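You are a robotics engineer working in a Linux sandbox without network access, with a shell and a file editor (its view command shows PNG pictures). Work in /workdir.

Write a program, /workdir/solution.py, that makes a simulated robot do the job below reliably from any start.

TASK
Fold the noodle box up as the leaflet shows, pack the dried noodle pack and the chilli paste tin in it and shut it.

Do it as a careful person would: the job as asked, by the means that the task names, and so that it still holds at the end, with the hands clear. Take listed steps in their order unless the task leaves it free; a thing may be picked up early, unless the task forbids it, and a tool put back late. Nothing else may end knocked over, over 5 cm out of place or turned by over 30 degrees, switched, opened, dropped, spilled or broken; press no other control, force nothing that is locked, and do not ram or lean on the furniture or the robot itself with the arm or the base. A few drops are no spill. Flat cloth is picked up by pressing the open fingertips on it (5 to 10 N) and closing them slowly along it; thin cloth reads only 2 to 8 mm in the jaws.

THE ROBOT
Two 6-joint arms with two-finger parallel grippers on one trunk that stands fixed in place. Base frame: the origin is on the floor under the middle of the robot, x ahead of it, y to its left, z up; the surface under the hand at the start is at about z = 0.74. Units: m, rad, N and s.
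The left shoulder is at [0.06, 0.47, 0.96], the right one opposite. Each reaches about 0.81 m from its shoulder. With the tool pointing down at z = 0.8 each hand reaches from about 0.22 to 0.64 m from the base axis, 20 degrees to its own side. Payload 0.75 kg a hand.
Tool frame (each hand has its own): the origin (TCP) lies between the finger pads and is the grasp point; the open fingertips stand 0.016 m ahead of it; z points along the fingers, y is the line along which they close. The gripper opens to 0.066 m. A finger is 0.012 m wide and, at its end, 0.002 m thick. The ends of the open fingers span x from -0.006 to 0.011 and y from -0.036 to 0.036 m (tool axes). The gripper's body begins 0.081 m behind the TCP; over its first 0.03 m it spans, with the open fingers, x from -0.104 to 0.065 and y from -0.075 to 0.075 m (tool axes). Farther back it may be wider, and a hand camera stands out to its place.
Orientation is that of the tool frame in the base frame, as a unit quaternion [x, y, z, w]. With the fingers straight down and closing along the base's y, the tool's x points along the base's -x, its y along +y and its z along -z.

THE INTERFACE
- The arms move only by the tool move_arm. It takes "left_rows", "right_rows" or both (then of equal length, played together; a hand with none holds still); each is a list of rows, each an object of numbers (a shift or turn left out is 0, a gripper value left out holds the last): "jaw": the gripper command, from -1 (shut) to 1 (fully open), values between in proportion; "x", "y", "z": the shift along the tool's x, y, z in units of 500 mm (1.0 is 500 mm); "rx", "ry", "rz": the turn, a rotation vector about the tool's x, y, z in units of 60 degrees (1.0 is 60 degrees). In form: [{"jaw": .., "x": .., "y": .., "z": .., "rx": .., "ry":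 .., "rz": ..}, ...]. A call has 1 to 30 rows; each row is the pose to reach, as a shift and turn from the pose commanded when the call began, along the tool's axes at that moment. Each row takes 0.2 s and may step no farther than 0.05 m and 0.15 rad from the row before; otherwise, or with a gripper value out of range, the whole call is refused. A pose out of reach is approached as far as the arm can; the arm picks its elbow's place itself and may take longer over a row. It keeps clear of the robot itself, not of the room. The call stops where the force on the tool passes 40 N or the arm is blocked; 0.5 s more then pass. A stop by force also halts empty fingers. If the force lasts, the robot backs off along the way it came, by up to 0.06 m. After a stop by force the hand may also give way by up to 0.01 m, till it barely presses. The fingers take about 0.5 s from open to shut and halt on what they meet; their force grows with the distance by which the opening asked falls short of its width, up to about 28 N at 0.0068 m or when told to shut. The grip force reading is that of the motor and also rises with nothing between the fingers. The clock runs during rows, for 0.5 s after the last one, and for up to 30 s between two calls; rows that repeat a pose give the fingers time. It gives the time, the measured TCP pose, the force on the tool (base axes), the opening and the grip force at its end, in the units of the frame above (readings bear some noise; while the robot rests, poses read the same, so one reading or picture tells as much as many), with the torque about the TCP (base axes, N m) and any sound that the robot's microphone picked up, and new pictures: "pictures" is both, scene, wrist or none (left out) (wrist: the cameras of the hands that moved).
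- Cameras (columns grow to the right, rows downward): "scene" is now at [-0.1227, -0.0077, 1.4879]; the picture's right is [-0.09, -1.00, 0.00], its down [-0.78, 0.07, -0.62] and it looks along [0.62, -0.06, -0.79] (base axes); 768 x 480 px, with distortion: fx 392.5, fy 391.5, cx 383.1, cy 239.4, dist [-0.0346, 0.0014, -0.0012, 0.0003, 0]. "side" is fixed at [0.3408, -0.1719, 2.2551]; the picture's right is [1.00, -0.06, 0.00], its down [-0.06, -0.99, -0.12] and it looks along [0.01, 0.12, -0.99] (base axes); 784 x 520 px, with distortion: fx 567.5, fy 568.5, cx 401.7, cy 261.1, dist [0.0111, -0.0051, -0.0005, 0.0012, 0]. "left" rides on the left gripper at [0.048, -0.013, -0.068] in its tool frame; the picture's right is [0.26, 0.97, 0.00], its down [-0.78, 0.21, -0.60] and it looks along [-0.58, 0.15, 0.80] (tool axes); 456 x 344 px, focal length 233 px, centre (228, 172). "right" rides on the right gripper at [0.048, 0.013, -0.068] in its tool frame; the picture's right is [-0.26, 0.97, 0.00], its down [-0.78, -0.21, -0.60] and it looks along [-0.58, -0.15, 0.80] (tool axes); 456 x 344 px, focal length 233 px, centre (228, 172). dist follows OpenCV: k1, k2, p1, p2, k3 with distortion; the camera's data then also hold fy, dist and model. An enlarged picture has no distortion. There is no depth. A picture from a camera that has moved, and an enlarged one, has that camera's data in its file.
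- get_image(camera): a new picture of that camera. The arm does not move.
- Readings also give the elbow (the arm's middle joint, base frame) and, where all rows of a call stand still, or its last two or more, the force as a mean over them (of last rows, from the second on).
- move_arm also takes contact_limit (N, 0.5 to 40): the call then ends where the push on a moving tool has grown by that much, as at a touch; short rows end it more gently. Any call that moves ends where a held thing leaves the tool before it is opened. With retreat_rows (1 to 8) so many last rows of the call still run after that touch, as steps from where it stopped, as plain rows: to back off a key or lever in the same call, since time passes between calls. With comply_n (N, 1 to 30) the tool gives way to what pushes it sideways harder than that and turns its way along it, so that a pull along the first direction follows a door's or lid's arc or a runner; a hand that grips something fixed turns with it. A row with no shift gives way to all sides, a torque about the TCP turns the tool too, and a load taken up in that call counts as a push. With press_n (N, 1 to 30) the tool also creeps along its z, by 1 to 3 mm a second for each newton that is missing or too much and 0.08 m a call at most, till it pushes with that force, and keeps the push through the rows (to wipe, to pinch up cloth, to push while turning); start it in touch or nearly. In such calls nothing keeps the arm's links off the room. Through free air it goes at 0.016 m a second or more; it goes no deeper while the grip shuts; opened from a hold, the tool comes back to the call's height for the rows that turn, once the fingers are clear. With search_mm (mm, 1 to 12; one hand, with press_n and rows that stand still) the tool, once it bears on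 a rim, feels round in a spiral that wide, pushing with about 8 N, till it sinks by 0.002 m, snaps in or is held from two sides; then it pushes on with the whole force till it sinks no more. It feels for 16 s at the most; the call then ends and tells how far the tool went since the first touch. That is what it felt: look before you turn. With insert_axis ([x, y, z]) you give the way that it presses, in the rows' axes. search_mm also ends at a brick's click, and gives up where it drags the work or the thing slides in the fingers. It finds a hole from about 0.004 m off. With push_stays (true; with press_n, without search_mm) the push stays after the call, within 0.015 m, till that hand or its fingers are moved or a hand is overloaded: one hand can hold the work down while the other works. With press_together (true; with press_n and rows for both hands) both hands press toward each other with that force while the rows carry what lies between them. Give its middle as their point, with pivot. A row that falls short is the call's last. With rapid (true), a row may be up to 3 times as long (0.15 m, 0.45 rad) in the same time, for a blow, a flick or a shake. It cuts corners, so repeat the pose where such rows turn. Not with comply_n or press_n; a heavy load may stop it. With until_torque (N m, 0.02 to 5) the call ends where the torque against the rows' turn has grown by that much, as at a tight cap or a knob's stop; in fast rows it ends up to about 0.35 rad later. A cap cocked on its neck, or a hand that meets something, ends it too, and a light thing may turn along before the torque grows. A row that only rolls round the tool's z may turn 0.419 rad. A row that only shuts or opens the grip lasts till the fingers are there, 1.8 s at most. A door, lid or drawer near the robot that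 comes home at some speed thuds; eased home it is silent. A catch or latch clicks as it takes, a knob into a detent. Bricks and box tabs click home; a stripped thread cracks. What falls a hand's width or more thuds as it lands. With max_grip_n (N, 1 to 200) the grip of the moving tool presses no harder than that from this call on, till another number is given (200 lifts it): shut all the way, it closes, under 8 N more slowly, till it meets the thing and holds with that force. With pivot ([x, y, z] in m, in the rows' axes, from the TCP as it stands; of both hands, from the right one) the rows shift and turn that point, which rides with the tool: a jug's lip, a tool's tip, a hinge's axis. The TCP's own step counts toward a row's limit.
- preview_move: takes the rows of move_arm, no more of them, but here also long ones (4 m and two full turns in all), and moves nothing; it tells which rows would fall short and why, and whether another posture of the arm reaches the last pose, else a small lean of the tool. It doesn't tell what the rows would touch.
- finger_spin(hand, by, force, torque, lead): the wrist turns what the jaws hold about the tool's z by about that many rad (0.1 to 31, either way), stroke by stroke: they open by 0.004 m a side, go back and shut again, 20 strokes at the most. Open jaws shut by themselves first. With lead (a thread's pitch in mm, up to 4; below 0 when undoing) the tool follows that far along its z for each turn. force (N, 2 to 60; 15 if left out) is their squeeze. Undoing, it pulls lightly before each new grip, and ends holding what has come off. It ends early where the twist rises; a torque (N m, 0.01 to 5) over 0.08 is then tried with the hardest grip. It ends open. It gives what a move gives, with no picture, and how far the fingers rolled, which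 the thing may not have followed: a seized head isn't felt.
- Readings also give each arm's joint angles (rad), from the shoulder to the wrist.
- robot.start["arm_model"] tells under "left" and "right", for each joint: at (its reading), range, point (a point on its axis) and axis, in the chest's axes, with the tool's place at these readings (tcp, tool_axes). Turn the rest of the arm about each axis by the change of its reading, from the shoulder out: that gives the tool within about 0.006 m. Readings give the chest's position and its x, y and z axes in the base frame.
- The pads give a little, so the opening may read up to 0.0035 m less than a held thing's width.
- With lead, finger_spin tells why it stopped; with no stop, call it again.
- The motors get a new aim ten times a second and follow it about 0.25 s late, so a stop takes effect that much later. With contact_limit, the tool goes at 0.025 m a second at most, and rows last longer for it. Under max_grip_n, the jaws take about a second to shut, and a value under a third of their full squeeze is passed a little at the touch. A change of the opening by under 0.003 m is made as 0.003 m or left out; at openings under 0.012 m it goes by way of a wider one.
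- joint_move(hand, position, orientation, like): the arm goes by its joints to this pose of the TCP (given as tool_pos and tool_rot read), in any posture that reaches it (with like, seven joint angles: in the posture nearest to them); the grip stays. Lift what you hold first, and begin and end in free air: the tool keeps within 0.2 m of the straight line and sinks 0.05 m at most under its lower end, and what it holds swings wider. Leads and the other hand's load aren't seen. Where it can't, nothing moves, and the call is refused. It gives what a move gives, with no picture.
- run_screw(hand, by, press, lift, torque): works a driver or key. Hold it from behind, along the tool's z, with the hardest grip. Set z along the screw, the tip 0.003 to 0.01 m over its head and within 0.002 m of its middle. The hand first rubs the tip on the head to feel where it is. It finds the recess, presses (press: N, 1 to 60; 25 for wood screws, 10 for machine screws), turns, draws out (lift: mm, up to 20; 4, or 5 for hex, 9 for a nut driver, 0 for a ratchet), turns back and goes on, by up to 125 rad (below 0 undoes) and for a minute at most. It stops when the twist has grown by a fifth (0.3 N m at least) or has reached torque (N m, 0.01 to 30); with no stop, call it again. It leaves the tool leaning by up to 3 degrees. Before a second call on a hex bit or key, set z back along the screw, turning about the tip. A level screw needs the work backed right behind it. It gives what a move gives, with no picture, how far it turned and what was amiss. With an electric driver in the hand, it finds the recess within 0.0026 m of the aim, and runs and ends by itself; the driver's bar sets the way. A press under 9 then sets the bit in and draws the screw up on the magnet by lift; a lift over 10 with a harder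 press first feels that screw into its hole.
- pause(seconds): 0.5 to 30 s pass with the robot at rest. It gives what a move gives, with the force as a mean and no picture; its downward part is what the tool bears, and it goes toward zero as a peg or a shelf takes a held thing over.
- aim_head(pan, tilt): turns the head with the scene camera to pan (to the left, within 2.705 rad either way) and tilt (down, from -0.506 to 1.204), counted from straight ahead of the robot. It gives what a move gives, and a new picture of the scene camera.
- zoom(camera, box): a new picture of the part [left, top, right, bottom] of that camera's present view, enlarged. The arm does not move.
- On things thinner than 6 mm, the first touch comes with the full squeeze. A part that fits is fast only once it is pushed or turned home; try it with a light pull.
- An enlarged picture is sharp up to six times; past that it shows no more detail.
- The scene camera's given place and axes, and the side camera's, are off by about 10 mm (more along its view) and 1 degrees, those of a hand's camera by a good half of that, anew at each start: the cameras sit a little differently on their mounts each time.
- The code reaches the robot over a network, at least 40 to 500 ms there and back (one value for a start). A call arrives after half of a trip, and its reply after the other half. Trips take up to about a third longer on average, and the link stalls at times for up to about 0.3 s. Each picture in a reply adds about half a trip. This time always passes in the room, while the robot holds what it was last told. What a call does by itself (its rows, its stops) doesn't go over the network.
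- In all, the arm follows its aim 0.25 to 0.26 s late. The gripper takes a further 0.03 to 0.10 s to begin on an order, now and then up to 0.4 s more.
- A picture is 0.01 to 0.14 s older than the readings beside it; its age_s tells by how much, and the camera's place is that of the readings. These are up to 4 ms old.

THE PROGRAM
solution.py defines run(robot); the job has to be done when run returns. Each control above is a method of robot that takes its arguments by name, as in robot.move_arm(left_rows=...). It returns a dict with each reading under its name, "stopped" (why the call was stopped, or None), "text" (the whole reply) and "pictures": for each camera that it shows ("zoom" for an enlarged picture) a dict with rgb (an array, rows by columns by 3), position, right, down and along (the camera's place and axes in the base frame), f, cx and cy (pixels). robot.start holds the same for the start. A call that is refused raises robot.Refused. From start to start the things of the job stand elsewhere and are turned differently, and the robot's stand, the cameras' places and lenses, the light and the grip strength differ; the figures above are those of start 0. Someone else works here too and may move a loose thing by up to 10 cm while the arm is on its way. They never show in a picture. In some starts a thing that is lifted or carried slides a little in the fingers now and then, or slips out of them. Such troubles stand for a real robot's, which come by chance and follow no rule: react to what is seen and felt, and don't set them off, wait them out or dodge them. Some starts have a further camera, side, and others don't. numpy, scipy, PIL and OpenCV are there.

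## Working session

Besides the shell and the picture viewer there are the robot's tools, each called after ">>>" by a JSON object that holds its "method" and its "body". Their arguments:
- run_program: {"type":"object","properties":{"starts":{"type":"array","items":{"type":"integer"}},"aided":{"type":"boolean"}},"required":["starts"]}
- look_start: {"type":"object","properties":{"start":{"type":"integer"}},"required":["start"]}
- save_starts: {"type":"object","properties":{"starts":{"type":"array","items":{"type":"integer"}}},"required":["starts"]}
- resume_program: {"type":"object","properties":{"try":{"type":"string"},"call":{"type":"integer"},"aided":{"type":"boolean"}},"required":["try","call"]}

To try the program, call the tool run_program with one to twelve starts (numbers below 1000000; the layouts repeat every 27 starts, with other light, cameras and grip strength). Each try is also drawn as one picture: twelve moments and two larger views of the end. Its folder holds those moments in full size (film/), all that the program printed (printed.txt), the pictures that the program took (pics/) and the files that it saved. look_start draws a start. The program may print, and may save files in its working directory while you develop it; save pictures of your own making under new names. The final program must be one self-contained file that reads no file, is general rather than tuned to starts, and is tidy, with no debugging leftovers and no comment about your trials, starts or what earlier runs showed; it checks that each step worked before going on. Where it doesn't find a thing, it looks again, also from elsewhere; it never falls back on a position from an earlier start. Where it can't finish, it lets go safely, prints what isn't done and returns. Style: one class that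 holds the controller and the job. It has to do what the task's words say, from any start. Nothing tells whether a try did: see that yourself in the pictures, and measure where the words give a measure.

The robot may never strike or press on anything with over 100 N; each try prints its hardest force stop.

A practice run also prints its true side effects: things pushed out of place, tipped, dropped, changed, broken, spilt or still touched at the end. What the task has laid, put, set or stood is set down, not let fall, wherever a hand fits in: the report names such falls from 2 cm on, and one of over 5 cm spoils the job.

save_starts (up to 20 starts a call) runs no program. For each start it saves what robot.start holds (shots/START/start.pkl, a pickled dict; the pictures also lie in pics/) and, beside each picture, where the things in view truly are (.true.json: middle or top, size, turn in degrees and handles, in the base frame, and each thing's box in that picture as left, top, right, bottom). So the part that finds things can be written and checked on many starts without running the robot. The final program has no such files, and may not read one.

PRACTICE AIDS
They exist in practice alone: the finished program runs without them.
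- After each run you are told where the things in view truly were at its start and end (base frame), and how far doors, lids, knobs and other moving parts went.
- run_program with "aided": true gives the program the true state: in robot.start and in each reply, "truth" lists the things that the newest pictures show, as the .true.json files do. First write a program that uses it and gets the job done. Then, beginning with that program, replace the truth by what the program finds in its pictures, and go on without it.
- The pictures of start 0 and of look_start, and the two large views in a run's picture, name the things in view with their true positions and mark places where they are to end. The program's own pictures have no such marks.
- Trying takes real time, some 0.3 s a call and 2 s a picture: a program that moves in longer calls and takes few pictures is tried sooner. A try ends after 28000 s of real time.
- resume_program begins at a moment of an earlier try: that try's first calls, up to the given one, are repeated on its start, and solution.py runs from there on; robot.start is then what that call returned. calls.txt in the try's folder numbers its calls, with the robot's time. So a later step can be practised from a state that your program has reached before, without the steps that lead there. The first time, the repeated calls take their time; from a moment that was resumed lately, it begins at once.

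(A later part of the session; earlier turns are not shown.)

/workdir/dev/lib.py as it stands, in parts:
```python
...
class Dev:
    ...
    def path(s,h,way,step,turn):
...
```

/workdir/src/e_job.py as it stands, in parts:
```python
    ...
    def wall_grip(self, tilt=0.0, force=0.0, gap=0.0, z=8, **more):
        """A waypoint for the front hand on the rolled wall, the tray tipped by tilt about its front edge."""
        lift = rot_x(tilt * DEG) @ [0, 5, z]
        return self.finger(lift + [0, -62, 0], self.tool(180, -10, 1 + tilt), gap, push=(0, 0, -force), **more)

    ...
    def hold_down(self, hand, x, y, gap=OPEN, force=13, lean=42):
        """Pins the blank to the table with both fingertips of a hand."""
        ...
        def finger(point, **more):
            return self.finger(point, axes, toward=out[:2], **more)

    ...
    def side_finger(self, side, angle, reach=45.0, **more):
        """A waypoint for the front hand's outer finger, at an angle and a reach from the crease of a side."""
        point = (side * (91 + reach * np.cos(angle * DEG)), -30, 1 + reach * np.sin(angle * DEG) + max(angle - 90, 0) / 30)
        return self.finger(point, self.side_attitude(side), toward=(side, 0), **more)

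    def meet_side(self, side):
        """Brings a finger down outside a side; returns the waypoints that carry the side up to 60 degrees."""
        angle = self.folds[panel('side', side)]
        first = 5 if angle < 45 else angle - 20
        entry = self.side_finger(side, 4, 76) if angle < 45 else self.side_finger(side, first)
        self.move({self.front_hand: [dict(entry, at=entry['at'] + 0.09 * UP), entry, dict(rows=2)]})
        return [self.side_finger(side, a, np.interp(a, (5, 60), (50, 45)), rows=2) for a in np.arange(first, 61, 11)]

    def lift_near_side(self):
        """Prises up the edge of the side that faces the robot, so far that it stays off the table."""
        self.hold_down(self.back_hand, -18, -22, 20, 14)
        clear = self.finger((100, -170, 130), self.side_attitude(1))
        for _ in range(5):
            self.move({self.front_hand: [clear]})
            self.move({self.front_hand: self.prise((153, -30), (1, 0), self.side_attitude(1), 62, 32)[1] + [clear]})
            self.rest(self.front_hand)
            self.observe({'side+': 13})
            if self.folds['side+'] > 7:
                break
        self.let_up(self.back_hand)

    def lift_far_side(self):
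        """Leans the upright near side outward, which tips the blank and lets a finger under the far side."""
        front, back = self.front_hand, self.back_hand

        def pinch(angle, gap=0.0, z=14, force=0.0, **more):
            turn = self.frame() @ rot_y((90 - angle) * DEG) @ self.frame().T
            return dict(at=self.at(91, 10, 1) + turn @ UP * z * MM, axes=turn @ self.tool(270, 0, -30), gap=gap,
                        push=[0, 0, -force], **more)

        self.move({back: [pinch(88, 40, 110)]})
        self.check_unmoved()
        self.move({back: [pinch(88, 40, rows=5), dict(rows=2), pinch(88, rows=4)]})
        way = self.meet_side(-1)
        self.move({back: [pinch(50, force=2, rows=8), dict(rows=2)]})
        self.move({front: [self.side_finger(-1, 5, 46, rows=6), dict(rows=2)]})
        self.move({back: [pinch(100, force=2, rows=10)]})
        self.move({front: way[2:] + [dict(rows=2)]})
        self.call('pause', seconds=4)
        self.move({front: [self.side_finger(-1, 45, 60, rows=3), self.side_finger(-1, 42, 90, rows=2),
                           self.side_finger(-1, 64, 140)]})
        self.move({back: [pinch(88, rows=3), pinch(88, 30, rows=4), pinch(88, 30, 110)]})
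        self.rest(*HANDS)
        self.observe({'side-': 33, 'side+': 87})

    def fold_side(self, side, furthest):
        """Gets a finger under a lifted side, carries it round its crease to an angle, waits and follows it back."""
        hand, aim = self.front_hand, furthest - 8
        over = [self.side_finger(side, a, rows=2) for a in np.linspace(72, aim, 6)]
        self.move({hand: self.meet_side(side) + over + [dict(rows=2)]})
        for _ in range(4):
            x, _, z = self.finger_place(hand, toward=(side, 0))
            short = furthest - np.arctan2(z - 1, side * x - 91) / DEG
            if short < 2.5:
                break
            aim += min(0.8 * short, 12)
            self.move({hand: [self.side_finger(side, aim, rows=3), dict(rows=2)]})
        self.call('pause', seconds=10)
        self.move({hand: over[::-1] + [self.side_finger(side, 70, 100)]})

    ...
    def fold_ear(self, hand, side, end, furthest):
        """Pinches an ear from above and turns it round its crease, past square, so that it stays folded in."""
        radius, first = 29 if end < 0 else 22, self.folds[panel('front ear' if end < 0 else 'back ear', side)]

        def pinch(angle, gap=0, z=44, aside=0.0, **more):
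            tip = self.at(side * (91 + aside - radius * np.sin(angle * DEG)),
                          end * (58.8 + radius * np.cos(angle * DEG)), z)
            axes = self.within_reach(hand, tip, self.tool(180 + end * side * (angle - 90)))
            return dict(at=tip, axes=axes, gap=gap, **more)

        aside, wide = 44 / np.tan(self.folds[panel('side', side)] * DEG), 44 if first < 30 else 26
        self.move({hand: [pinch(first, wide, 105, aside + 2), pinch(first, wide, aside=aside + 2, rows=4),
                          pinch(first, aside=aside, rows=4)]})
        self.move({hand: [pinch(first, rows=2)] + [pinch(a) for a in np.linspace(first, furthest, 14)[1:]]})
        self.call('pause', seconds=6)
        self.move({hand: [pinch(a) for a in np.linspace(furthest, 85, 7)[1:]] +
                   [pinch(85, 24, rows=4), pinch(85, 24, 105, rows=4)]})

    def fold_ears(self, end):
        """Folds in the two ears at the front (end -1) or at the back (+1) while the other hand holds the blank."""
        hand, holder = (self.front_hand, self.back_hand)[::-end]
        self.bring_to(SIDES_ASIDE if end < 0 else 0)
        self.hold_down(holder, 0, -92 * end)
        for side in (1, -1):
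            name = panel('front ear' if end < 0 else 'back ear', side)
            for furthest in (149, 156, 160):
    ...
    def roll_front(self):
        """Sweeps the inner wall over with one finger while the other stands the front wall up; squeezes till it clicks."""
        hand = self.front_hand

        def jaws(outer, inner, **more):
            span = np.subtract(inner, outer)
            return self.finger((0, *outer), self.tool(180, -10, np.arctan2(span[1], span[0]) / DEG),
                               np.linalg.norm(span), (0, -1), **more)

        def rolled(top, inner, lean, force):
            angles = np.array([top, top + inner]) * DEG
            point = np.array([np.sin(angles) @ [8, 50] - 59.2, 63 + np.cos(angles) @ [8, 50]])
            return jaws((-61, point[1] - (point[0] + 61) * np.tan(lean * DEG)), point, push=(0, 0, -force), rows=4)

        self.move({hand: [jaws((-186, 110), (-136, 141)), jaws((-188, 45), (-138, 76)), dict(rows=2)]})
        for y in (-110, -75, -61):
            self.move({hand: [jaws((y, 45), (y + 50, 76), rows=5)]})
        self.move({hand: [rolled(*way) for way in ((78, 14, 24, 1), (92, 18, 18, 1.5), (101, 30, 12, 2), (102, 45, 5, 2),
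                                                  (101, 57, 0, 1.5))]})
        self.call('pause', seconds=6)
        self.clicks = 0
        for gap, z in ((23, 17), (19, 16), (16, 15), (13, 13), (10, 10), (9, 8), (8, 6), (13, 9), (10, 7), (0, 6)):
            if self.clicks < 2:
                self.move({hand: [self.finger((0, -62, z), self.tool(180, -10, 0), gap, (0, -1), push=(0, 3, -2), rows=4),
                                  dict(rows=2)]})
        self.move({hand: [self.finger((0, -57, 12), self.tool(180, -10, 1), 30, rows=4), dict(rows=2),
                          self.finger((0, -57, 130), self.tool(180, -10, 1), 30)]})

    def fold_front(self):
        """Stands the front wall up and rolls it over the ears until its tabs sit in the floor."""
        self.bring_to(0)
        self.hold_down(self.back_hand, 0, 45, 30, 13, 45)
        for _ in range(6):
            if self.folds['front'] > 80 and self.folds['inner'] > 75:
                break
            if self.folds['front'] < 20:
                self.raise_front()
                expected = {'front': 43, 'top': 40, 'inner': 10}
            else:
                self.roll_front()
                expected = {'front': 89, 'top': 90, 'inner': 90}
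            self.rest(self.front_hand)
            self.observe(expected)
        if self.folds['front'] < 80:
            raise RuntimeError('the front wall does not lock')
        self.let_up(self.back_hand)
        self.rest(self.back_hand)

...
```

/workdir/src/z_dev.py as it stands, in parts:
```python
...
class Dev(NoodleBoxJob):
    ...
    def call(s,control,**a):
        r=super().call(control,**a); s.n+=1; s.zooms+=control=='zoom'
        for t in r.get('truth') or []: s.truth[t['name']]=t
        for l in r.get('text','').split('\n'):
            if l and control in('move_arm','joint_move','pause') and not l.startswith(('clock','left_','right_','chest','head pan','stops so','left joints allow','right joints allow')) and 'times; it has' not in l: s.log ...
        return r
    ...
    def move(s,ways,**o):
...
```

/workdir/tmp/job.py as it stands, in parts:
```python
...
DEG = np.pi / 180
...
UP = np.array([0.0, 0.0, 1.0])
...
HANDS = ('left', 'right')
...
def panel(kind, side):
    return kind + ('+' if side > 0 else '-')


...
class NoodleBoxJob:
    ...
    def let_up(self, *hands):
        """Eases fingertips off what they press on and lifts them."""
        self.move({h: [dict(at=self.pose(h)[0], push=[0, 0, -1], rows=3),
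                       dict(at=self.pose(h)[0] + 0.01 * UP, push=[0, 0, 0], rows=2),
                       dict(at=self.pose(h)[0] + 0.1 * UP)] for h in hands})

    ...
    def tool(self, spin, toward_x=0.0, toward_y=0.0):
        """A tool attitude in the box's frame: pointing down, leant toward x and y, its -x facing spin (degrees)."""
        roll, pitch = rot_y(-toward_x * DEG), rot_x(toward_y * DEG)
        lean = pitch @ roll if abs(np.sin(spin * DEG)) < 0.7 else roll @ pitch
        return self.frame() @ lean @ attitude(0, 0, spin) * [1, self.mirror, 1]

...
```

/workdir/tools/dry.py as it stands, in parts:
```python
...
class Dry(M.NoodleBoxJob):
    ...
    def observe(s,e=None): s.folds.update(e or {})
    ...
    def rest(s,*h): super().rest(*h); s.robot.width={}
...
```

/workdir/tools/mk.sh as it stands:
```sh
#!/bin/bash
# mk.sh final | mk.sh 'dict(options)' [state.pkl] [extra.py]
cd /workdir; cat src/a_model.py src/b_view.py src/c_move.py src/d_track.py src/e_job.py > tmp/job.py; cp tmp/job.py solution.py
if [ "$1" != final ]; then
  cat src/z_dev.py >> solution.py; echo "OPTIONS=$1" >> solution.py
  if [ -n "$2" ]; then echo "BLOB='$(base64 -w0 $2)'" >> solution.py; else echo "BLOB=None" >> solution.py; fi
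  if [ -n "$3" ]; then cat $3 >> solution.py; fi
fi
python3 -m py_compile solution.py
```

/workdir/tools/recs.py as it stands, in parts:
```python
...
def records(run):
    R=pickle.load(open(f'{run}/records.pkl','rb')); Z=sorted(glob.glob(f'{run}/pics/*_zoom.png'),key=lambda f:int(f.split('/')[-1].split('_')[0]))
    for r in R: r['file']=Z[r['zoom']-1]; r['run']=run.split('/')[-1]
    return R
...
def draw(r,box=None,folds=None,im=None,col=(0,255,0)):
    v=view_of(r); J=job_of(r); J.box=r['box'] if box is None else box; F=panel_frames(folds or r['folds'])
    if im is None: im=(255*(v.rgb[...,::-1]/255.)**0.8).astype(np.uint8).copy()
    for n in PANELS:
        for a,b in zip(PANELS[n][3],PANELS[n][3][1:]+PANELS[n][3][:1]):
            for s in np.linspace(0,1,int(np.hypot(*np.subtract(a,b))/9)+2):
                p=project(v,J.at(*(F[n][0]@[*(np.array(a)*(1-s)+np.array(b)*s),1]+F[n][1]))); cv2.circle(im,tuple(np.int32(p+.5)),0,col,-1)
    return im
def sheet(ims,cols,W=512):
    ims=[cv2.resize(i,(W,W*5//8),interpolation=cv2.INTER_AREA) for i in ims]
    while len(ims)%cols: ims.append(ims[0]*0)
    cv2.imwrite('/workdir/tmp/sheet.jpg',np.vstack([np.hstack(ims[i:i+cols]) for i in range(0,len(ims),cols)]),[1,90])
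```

```bash
cd /workdir; python3 - <<'E'
p='src/e_job.py'; s=open(p).read()
a=s.index("    def lift_far_side(self):"); b=s.index("    def fold_side(self, side, furthest):")
new='''    def lift_far_side(self):
        """Pins the far side and swings the blank up by the near one, so that the far crease takes a set."""
        hand = self.back_hand

        def pinch(angle, gap=0.0, z=20, **more):
            point = (182 * np.cos(angle * DEG) - 91, 10, 182 * np.sin(angle * DEG) + z)
            return self.finger(point, self.tool(270, 0, -30), gap, **more)

        self.hold_down(self.front_hand, -126, -20, 10, 11)
        self.move({hand: [pinch(0, 40, 110), pinch(0, 40, rows=5), dict(rows=2), pinch(0, rows=4)]})
        self.move({hand: [pinch(a, rows=2) for a in np.linspace(4, 38, 8)]})
        self.call('pause', seconds=4)
        self.move({hand: [pinch(a, rows=2) for a in np.linspace(32, 0, 7)] + [pinch(0, 30, rows=4), pinch(0, 30, 110)]})
        self.let_up(self.front_hand)
        self.rest(*HANDS)
        self.observe({'side-': 20, 'side+': 87})

'''
s=s[:a]+new+s[b:]
a=s.index("    def meet_side(self, side):"); b=s.index("    def lift_near_side(self):")
s=s[:a]+s[b:]
s=s.replace("""        hand, aim = self.front_hand, furthest - 8
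        over = [self.side_finger(side, a, rows=2) for a in np.linspace(72, aim, 6)]
        self.move({hand: self.meet_side(side) + over + [dict(rows=2)]})
""","""        hand, angle, aim = self.front_hand, self.folds[panel('side', side)], furthest - 8
        first = 5 if angle < 45 else angle - 20
        entry = self.side_finger(side, 4, 76) if angle < 45 else self.side_finger(side, first)
        up = [self.side_finger(side, a, np.interp(a, (5, 60), (50, 45)), rows=2) for a in np.arange(first, 61, 11)]
        over = [self.side_finger(side, a, rows=2) for a in np.linspace(72, aim, 6)]
        self.move({hand: [dict(entry, at=entry['at'] + 0.09 * UP), entry, dict(rows=2)]})
        self.move({hand: up + over + [dict(rows=2)]})
""")
open(p,'w').write(s)
E
tools/mk.sh 'dict(first=3,last=3,once=True)' runs/055_start48/state_3_140.pkl; python3 tools/dry.py 21 0 25 2>&1 | grep -E "==|far_side|raise_side|calls|While" | cut -c1-200; head -3 runs/055_start48/calls.txt | cut -c1-150; grep -c . runs/055_start48/calls.txt
```

```text
== layout 21
calls 195 time 664.1
== layout 0
!! 19 ['raise_side:924', 'lift_near_side:874'] right plate: 9 rail
!! 25 ['raise_side:933', 'fold_side:905'] right plate: 10 rail
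calls 184 time 640.0
== layout 25
!! 19 ['raise_side:924', 'lift_near_side:874'] left plate: 9 rail
While packing the noodles and the tin: the dried noodle pack is out of reach
While packing the noodles and the tin: the dried noodle pack is out of reach
While packing the noodles and the tin: the dried noodle pack is out of reach
While packing the noodles and the tin: the dried noodle pack is out of reach
calls 177 time 610.5
1 1.8 s joint_move
2 3.4 s joint_move
3 4.7 s aim_head
180
```

>>> {"method": "resume_program", "body": {"try": "055_start48", "call": 140, "aided": true}}

```text
start 48: the program ran to its end; ended at 319 s after 27 calls; force stops 0; side effects: none; picture: runs/056_start48/film.png
truly, at the start (base frame, m): noodle box middle [0.478, 0.015, 0.741], turned 175.0 degrees; dried noodle pack middle [0.516, 0.361, 0.749], turned -13.0 degrees; noodle box inside top [0.477, 0.012, 0.742], turned 175.0 degrees; chilli paste tin middle [0.478, -0.355, 0.748], turned -119.0 degrees; noodle box right back ear middle [0.342, -0.047, 0.741], turned to 0.0 degrees (shut 90.0, open 0.0); noodle box lid middle [0.46, -0.168, 0.741], turned to 0.0 degrees (shut 90.0, open 0.0); noodle box back wall middle [0.469, -0.078, 0.741], turned to -0.0 degrees (shut 90.0, open 0.0); noodle box right side middle [0.356, 0.027, 0.741], turned to 0.0 degrees (shut 90.0, open 0.0); noodle box lid tongue middle [0.454, -0.239, 0.741], turned to 0.0 degrees (shut 90.0, open 0.0); noodle box right front ear middle [0.364, 0.112, 0.741], turned to -0.0 degrees (shut 90.0, open 0.0); noodle box front wall middle [0.486, 0.107, 0.741], turned to -0.0 degrees (shut 90.0, open 0.0); noodle box left back ear middle [0.599, -0.071, 0.741], turned to 0.0 degrees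 (shut 90.0, open 0.0); noodle box left side middle [0.599, 0.004, 0.741], turned to 0.0 degrees (shut 90.0, open 0.0); noodle box wall top middle [0.489, 0.142, 0.741], turned to -0.0 degrees (shut 90.0, open 0.0); noodle box inner wall middle [0.493, 0.176, 0.741], turned to -0.0 degrees (shut 90.0, open 0.0); noodle box left front ear middle [0.607, 0.09, 0.741], turned to -0.0 degrees (shut 90.0, open 0.0)
truly, at the end (base frame, m): noodle box middle [0.426, 0.079, 0.741], turned 180.0 degrees; dried noodle pack middle [0.516, 0.361, 0.749], turned -13.0 degrees; noodle box inside top [0.426, 0.077, 0.742], turned 180.0 degrees; chilli paste tin middle [0.419, -0.439, 0.748], turned -134.0 degrees; noodle box inner wall middle [0.426, 0.241, 0.741], turned to -0.0 degrees (shut 90.0, open 0.0); noodle box right front ear middle [0.332, 0.166, 0.772], turned to -1.0 degrees (shut 90.0, open 0.0); noodle box wall top middle [0.426, 0.207, 0.741], turned to 0.4 degrees (shut 90.0, open 0.0); noodle box lid tongue middle [0.425, -0.175, 0.741], turned to 0.4 degrees (shut 90.0, open 0.0); noodle box front wall middle [0.426, 0.172, 0.741], turned to -0.0 degrees (shut 90.0, open 0.0); noodle box left front ear middle [0.519, 0.165, 0.772], turned to -1.1 degrees (shut 90.0, open 0.0); noodle box right side middle [0.333, 0.08, 0.772], turned to 86.1 degrees (shut 90.0, open 0.0); noodle box lid middle [0.425, -0.105, 0.741], turned to 0.0 degrees (shut 90.0, open 0.0)
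truly, parts that move: noodle box right back ear turns from 90 (shut) to 0 (open) degrees: 0 at the start, 0 to 0 on the way, 0 at the end; noodle box lid turns from 90 (shut) to 0 (open) degrees: 0 at the start, 0 to 0.1 on the way, 0 at the end; noodle box back wall turns from 90 (shut) to 0 (open) degrees: -0 at the start, -0.1 to -0 on the way, 0 at the end; noodle box right side turns from 90 (shut) to 0 (open) degrees: 0 at the start, 0 to 145 on the way, 86.1 at the end; noodle box lid tongue turns from 90 (shut) to 0 (open) degrees: 0 at the start, 0 to 0.5 on the way, 0.4 at the end; noodle box right front ear turns from 90 (shut) to 0 (open) degrees: -0 at the start, -8.1 to -0 on the way, -1 at the end; noodle box front wall turns from 90 (shut) to 0 (open) degrees: -0 at the start, -0 to 0.1 on the way, -0 at the end; noodle box left back ear turns from 90 (shut) to 0 (open) degrees: 0 at the start, -3 to 0.2 on the way, -1.3 at the end
[167] 3 S+=86 S-=87
The box is folded, packed and shut.
```

```bash
cd /workdir; cut -c1-130 runs/056_start48/log.txt; tools/mk.sh 'dict(first=6,last=6,once=True)' runs/053_start36/state_6_258.pkl
```

```text
[140] STAGE 3 standing the far side up
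[141] hold_down:815 l -124 -16 106.4 e 2 0 3 g10 |box 0 0 0.3 S+=86 F 14 4
[142] OBS check_unmoved:727 0.0s err 0.0 0.0 0.0  moved 0 
[143] hold_down:817 l -126 -18 5.7 e 0 -2 0 g10 |box 0 0 -0.3  F 15 3
[144] hold_down:818 l -126 -18 5.6 e 0 0 -0 g10 |box 0 0 -0.3  F 19 3
[145] OBS check_unmoved:727 0.0s err 0.0 0.0 0.0  moved 0 
[146] lift_far_side:890 r 90 5 24.8 e -1 -0 2 g1 |box 0 0 0.0 S+=90 F 19 4
[147] lift_far_side:891 r 54 5 133.0 e 2 -0 -2 g1 |box -18 1 0.4 tilt 36 S-=36 S+=54 F 20 8
[149] lift_far_side:893 r 92 6 115.7 e 1 0 3 g30 |box 0 0 0.3 tilt 3 S-=2.7 S+=86 F 20 5
[150] let_up:527 l -125 -19 103.4 e 1 -0 -2 g10 |box 1 1 0.6 S-=10 F 5 6
[151] rest:523 l 113 -340 263.1 e 2 -0 3 g10 r 83 499 262.3 e -1 -1 2 g30 |box 1 1 0.6  F 8 4
[152] OBS lift_far_side:896 0.0s err 0.0 0.0 0.0 S-=10(10) S+=86(86) moved 1 
[153] hold_down:815 r -1 88 104.0 e -1 0 0 g66 |box 0 0 0.0  F 6 9
[154] OBS check_unmoved:727 0.0s err 0.0 0.0 0.0  moved 0 
[155] hold_down:817 r -1 88 6.3 e -1 -0 1 g66 |box -1 -0 0.3  F 5 9
[156] hold_down:818 r -1 88 5.9 e -0 -0 -0 g66 |box -1 -0 0.0  F 6 16
[157] OBS check_unmoved:727 0.0s err 0.0 0.0 0.0  moved 1 
[158] fold_side:905 l -137 -26 14.7 e -2 -0 -1 g66 |box 0 0 0.0  F 17 17
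[159] fold_side:906 l -29 -29 43.6 e -3 -3 1 g66 |box 2 -1 0.9 S-=131 F 12 17
[160] fold_side:913 l -24 -28 39.0 e -3 -2 3 g66 |box 2 -1 0.9 S-=141 F-=-2.1 F 6 18
[161] fold_side:913 l -23 -28 36.8 e -4 -2 3 g66 |box 2 -1 0.9 S-=144 F-=-6 F 5 17
[163] fold_side:915 l -95 -26 100.3 e -1 0 -4 g66 |box 2 -1 0.9 S-=87 F-=-1.1 B-=-1.3 F 6 17
[164] rest:523 l 109 -341 260.0 e 1 1 0 g66 |box 2 -1 0.9  F 7 18
[165] OBS raise_side:935 0.0s err 0.0 0.0 0.0 S-=87(87) moved 2 
[166] let_up:527 r 1 85 104.0 e 1 -3 -2 g66 |box -1 -0 -0.3  F 6 5
[167] rest:523 r 96 499 263.7 e 1 1 4 g66 |box -1 -0 -0.3  F 6 4
```

>>> {"method": "resume_program", "body": {"try": "053_start36", "call": 258, "aided": true}}

```text
start 36: the program ran to its end; ended at 801 s after 50 calls; force stops 0; side effects: none; picture: runs/057_start36/film.png
truly, at the start (base frame, m): noodle box middle [0.455, 0.039, 0.741], turned 180.0 degrees; dried noodle pack middle [0.473, 0.302, 0.749], turned -168.0 degrees; noodle box inside top [0.455, 0.036, 0.742], turned 180.0 degrees; chilli paste tin middle [0.54, -0.267, 0.748], turned -127.0 degrees; noodle box right front ear middle [0.333, 0.126, 0.741], turned to -0.0 degrees (shut 90.0, open 0.0); noodle box right side middle [0.332, 0.039, 0.741], turned to 0.0 degrees (shut 90.0, open 0.0); noodle box front wall middle [0.455, 0.131, 0.741], turned to -0.0 degrees (shut 90.0, open 0.0); noodle box wall top middle [0.455, 0.166, 0.741], turned to -0.0 degrees (shut 90.0, open 0.0); noodle box right back ear middle [0.325, -0.035, 0.741], turned to 0.0 degrees (shut 90.0, open 0.0); noodle box inner wall middle [0.456, 0.201, 0.741], turned to -0.0 degrees (shut 90.0, open 0.0); noodle box back wall middle [0.454, -0.055, 0.741],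 turned to -0.0 degrees (shut 90.0, open 0.0); noodle box lid middle [0.453, -0.145, 0.741], turned to 0.0 degrees (shut 90.0, open 0.0); noodle box lid tongue middle [0.453, -0.216, 0.741], turned to 0.0 degrees (shut 90.0, open 0.0); noodle box left front ear middle [0.577, 0.124, 0.741], turned to -0.0 degrees (shut 90.0, open 0.0); noodle box left side middle [0.577, 0.038, 0.741], turned to 0.0 degrees (shut 90.0, open 0.0); noodle box left back ear middle [0.583, -0.037, 0.741], turned to 0.0 degrees (shut 90.0, open 0.0)
truly, at the end (base frame, m): noodle box middle [0.417, -0.003, 0.741], turned 180.0 degrees; dried noodle pack middle [0.424, 0.435, 0.749], turned 179.0 degrees; noodle box inside top [0.417, -0.006, 0.742], turned 180.0 degrees; chilli paste tin middle [0.415, -0.445, 0.748], turned -157.0 degrees; noodle box lid tongue middle [0.417, -0.258, 0.741], turned to 0.7 degrees (shut 90.0, open 0.0); noodle box lid middle [0.417, -0.188, 0.741], turned to -0.1 degrees (shut 90.0, open 0.0); noodle box wall top middle [0.417, 0.055, 0.803], turned to 87.5 degrees (shut 90.0, open 0.0); noodle box right back ear middle [0.341, -0.063, 0.779], turned to 85.9 degrees (shut 90.0, open 0.0); noodle box right front ear middle [0.353, 0.055, 0.772], turned to 90.1 degrees (shut 90.0, open 0.0); noodle box back wall middle [0.417, -0.097, 0.741], turned to 0.0 degrees (shut 90.0, open 0.0); noodle box front wall middle [0.417, 0.058, 0.772], turned to 88.7 degrees (shut 90.0, open 0.0); noodle box inner wall middle [0.417, 0.051, 0.773], turned to 93.7 degrees (shut 90.0, open 0.0)
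truly, parts that move: noodle box right front ear turns from 90 (shut) to 0 (open) degrees: -0 at the start, -8.7 to 148.4 on the way, 90.1 at the end; noodle box right side turns from 90 (shut) to 0 (open) degrees: 0 at the start, 0 to 145.3 on the way, 88.8 at the end; noodle box front wall turns from 90 (shut) to 0 (open) degrees: -0 at the start, -0.1 to 90.6 on the way, 88.7 at the end; noodle box wall top turns from 90 (shut) to 0 (open) degrees: -0 at the start, -0 to 102.2 on the way, 87.5 at the end; noodle box right back ear turns from 90 (shut) to 0 (open) degrees: 0 at the start, -0.4 to 146 on the way, 85.9 at the end; noodle box inner wall turns from 90 (shut) to 0 (open) degrees: -0 at the start, -0.1 to 99.8 on the way, 93.7 at the end; noodle box back wall turns from 90 (shut) to 0 (open) degrees: -0 at the start, -0.2 to 0.2 on the way, 0 at the end; noodle box lid turns from 90 (shut) to 0 (open) degrees: 0 at the start, -0.1 to 0.1 on the way, -0.1 at the end
[308] 6 FW=89 WT=88 IW=94
The box is folded, packed and shut.
```

```bash
cd /workdir; grep -E "roll_front|TXT|OBS fold_front" runs/057_start36/log.txt | sed -E 's/roll_front:[0-9]+ //' | cut -c1-120 | tail -24
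python3 - <<'E'
p='/workdir/src/e_job.py'; s=open(p).read()
s=s.replace("""        self.move({hand: [pinch(a, rows=2) for a in np.linspace(32, 0, 7)] + [pinch(0, 30, rows=4), pinch(0, 30, 110)]})
        self.let_up(self.front_hand)
""","""        self.let_up(self.front_hand)
        self.move({hand: [pinch(a, rows=2) for a in np.linspace(32, 0, 7)] + [pinch(0, 30, rows=4), pinch(0, 30, 110)]})
""")
open(p,'w').write(s)
E
tools/mk.sh 'dict(first=6,last=6,once=True)' runs/053_start44/state_6_410.pkl
```

```text
[286] OBS fold_front:1051 0.0s err 0.0 0.0 0.0 FW=43(43) WT=39(39) IW=5(5) moved 1 
[287] l -5 -164 62.5 e 0 -0 1 g59 |box 0 0 0.0  F 4 20
[288] l -7 -87 64.1 e -2 -1 3 g59 |box 0 0 0.0 FW=72 WT=58 IW=8 F 10 20
[289] l -8 -52 64.0 e -2 -2 3 g59 |box 0 0 0.0 F-=93 F+=93 FW=90 F 9 20
[290] l -8 -38 63.5 e -3 -2 2 g59 |box 0 0 -0.1 WT=64 IW=10 F 10 20
[291] l -8 -47 17.4 e -2 -0 1 g28 |box 0 1 -0.3 S-=90 S+=90 F-=91 F+=90 WT=102 IW=55 F 11 21
[293] l -8 -49 17.3 e -2 1 -1 g24 |box 0 1 -0.3 F-=90 WT=99 IW=64 F 13 21
[294] l -8 -51 17.5 e -2 1 1 g21 |box 0 1 -0.3 FW=88 WT=96 IW=69 F 13 21
[295] l -8 -52 17.6 e -2 2 2 g19 |box 0 1 -0.3 S-=89 WT=90 IW=78 F 11 20
   TXT 296 stopped in row 2 (left hand): the held thing left the tool; the commanded pose is now the measured one
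[297] l -8 -55 17.4 e -3 1 3 g13 |box -1 2 -0.6 S+=88 WT=81 IW=95 F 6 21
[298] l -8 -54 16.9 e -3 3 6 g12 |box -1 2 -0.6 F-=94 F+=93 FW=90 WT=77 IW=100 F 13 22
   TXT 299 stopped in row 6 (left hand): the held thing left the tool; the commanded pose is now the measured one
   TXT 300 stopped in row 1 (left hand): the held thing left the tool; the commanded pose is now the measured one
[301] l -5 -56 5.8 e 1 1 -3 g9 |box -1 2 -0.6 F-=89 F+=89 FW=87 WT=87 IW=94 F 6 20
   TXT 302 heard: click, click
   TXT 302 stopped in row 6 (left hand): the held thing left the tool; the commanded pose is now the measured one
[303] l -1 -56 2.5 e 5 2 -4 g9 |box -2 3 -0.9 F-=91 FW=89 F 7 21
[304] l -5 -58 126.7 e 0 -1 -4 g29 |box -2 3 -0.6  F 5 22
[306] OBS fold_front:1051 0.0s err 0.0 0.0 0.0 FW=89(89) WT=88(88) IW=94(94) moved 4 
```

>>> {"method": "resume_program", "body": {"try": "053_start44", "call": 410, "aided": true}}

```text
start 44: the program ran to its end; ended at 1358 s after 50 calls; force stops 0; side effects: none; picture: runs/058_start44/film.png
truly, at the start (base frame, m): noodle box middle [0.35, 0.146, 0.741], turned -164.0 degrees; dried noodle pack middle [0.437, 0.378, 0.749], turned -57.0 degrees; noodle box inside top [0.351, 0.143, 0.742], turned -164.0 degrees; chilli paste tin middle [0.345, -0.393, 0.748], turned -145.0 degrees; noodle box lid middle [0.402, -0.03, 0.741], turned to 0.0 degrees (shut 90.0, open 0.0); noodle box lid tongue middle [0.422, -0.098, 0.741], turned to 0.0 degrees (shut 90.0, open 0.0); noodle box left front ear middle [0.442, 0.263, 0.741], turned to -0.0 degrees (shut 90.0, open 0.0); noodle box back wall middle [0.376, 0.056, 0.741], turned to -0.0 degrees (shut 90.0, open 0.0); noodle box right back ear middle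 [0.247, 0.038, 0.741], turned to 0.0 degrees (shut 90.0, open 0.0); noodle box wall top middle [0.314, 0.268, 0.741], turned to -0.0 degrees (shut 90.0, open 0.0); noodle box left side middle [0.467, 0.181, 0.741], turned to 0.0 degrees (shut 90.0, open 0.0); noodle box inner wall middle [0.304, 0.301, 0.741], turned to -0.0 degrees (shut 90.0, open 0.0); noodle box front wall middle [0.324, 0.235, 0.741], turned to -0.0 degrees (shut 90.0, open 0.0); noodle box right side middle [0.233, 0.112, 0.741], turned to 0.0 degrees (shut 90.0, open 0.0); noodle box left back ear middle [0.495, 0.111, 0.741], turned to 0.0 degrees (shut 90.0, open 0.0); noodle box right front ear middle [0.209, 0.194, 0.741], turned to -0.0 degrees (shut 90.0, open 0.0)
truly, at the end (base frame, m): noodle box middle [0.417, 0.002, 0.741], turned 180.0 degrees; dried noodle pack middle [0.424, 0.439, 0.749], turned 0.0 degrees; noodle box inside top [0.417, 0.0, 0.742], turned 180.0 degrees; chilli paste tin middle [0.345, -0.393, 0.748], turned -145.0 degrees; noodle box lid tongue middle [0.416, -0.252, 0.741], turned to 0.5 degrees (shut 90.0, open 0.0); noodle box lid middle [0.416, -0.182, 0.741], turned to -0.1 degrees (shut 90.0, open 0.0); noodle box wall top middle [0.418, 0.061, 0.803], turned to 87.9 degrees (shut 90.0, open 0.0); noodle box right front ear middle [0.354, 0.061, 0.772], turned to 90.6 degrees (shut 90.0, open 0.0); noodle box right back ear middle [0.341, -0.057, 0.779], turned to 86.2 degrees (shut 90.0, open 0.0); noodle box front wall middle [0.418, 0.064, 0.772], turned to 88.4 degrees (shut 90.0, open 0.0); noodle box back wall middle [0.417, -0.091, 0.741], turned to 0.0 degrees (shut 90.0, open 0.0); noodle box inner wall middle [0.418, 0.057, 0.773], turned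 to 93.2 degrees (shut 90.0, open 0.0)
truly, parts that move: noodle box lid turns from 90 (shut) to 0 (open) degrees: 0 at the start, -0.2 to 0.1 on the way, -0.1 at the end; noodle box lid tongue turns from 90 (shut) to 0 (open) degrees: 0 at the start, 0 to 0.6 on the way, 0.5 at the end; noodle box left front ear turns from 90 (shut) to 0 (open) degrees: -0 at the start, -15.8 to 149.4 on the way, 89.5 at the end; noodle box back wall turns from 90 (shut) to 0 (open) degrees: -0 at the start, -0.1 to 0.4 on the way, 0 at the end; noodle box right back ear turns from 90 (shut) to 0 (open) degrees: 0 at the start, -0.8 to 148.9 on the way, 86.2 at the end; noodle box wall top turns from 90 (shut) to 0 (open) degrees: -0 at the start, -0 to 101.9 on the way, 87.9 at the end; noodle box left side turns from 90 (shut) to 0 (open) degrees: 0 at the start, 0 to 148.7 on the way, 89.2 at the end; noodle box inner wall turns from 90 (shut) to 0 (open) degrees: -0 at the start, -0.1 to 101.8 on the way, 93.2 at the end
[460] 6 FW=88 WT=88 IW=93
The box is folded, packed and shut.
```

```bash
cd /workdir; grep -E "roll_front|TXT|OBS fold_front" runs/058_start44/log.txt | sed -E 's/roll_front:[0-9]+ //' | cut -c1-120 | tail -15
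```

```text
[443] l -6 -47 18.1 e -1 0 2 g30 |box 0 0 -0.3 S+=91 F+=94 WT=101 IW=54 F 6 19
[445] l -6 -49 18.1 e -1 1 0 g24 |box 0 0 -0.3 F+=90 WT=99 IW=63 F 16 21
[446] l -6 -51 18.6 e -1 2 2 g21 |box 0 0 -0.3 S+=90 FW=88 WT=96 IW=69 F 11 20
[447] l -6 -51 18.7 e -0 3 3 g20 |box 0 0 -0.3 WT=92 IW=74 F 13 21
[448] l -6 -52 18.6 e -1 4 5 g18 |box 0 0 -0.3 WT=89 IW=79 F 11 21
[449] l -6 -55 18.3 e -1 2 7 g11 |box 0 0 -0.3 S+=88 F+=92 FW=90 WT=77 IW=100 F 10 20
[450] l -6 -55 18.2 e -1 3 9 g11 |box 0 0 0.0  F 16 19
[451] l -6 -55 18.0 e -1 3 11 g10 |box 0 1 -0.3 IW=102 F 17 20
[452] l -2 -54 11.1 e 4 2 1 g14 |box 0 1 -0.3 WT=78 IW=97 F 10 21
   TXT 453 stopped in row 2 (left hand): the held thing left the tool; the commanded pose is now the measured one
[454] l -1 -55 4.1 e 4 2 -4 g10 |box -2 1 -0.6 F+=89 FW=87 WT=87 IW=93 F 6 23
   TXT 455 heard: click, click
[455] l -1 -56 4.1 e 4 6 -3 g8 |box -2 1 -0.6 F+=91 FW=88 F 16 24
[456] l -4 -58 126.6 e 1 -1 -4 g30 |box -2 1 -0.6  F 5 23
[458] OBS fold_front:1051 0.0s err 0.0 0.0 0.0 FW=88(88) WT=88(88) IW=93(93) moved 2 
```

```bash
cd /workdir; python3 - <<'E'
p='/workdir/src/e_job.py'; s=open(p).read()
a=s.index("        self.call('pause', seconds=6)\n        self.clicks = 0"); b=s.index("    def fold_front(self):")
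s=s[:a]+'''        self.call('pause', seconds=6)
        self.clicks = 0
        self.move({hand: [closed(23, 17, 2), closed(18, 17, 2)]})
        for gap in (9.5, 8.5, 10.5, 9):
            for way in ([closed(14, 19), closed(gap, 19)], [closed(gap, 5, 8), dict(rows=3)], [closed(0, 6, 2)]):
                if self.clicks < 2:
                    self.move({hand: way})
        self.move({hand: [self.wall_grip(gap=26, z=12, rows=4), dict(rows=2), self.wall_grip(gap=30, z=130)]})
        return self.clicks >= 2

'''+s[b:]
s=s.replace('''        self.move({hand: [jaws((-186, 110)''','''        def closed(gap, z, force=0.0):
            return self.finger((0, -62, z), self.tool(180, -10, 0), gap, (0, -1), push=(0, 1.5, -force), rows=4)

        self.move({hand: [jaws((-186, 110)''')
open(p,'w').write(s)
E
tools/mk.sh 'dict()'; cat > tmp/v.py <<'E'
import sys; sys.path.insert(0,'tools')
from recs import *
R=records('runs/053_start27'); print([(i,r['tag'][:9],list((r['expected'] or {}))) for i,r in enumerate(R) if r['expected']], len(R))
E
python3 tmp/v.py
```

```text
[(7, 'prise_sid', ['side+']), (8, 'prise_sid', ['side+']), (9, 'prise_sid', ['side-']), (10, 'prise_sid', ['side-']), (11, 'prise_sid', ['side-']), (12, 'prise_sid', ['side-']), (13, 'prise_sid', ['side-']), (19, 'raise_sid', ['side-']), (20, 'raise_sid', ['side+']), (23, 'fold_ears', ['front ear+']), (24, 'fold_ears', ['front ear-']), (30, 'fold_ears', ['back ear+']), (31, 'fold_ears', ['back ear-']), (34, 'fold_fron', ['front', 'top', 'inner']), (35, 'fold_fron', ['front', 'top', 'inner']), (37, 'raise_lid', ['tongue']), (38, 'raise_lid', ['back']), (46, 'shut', ['back', 'lid']), (47, 'shut', ['lid']), (48, 'shut', ['back', 'lid'])] 49
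```

```bash
cd /workdir; cat > tmp/v.py <<'E'
import sys; sys.path.insert(0,'tools')
from recs import *
R=records('runs/053_start27'); sheet([draw(R[i]) for i in (8,20,24,31,34,35,38,46,48)],3,640)
E
python3 tmp/v.py
```

```text
(no output)
```

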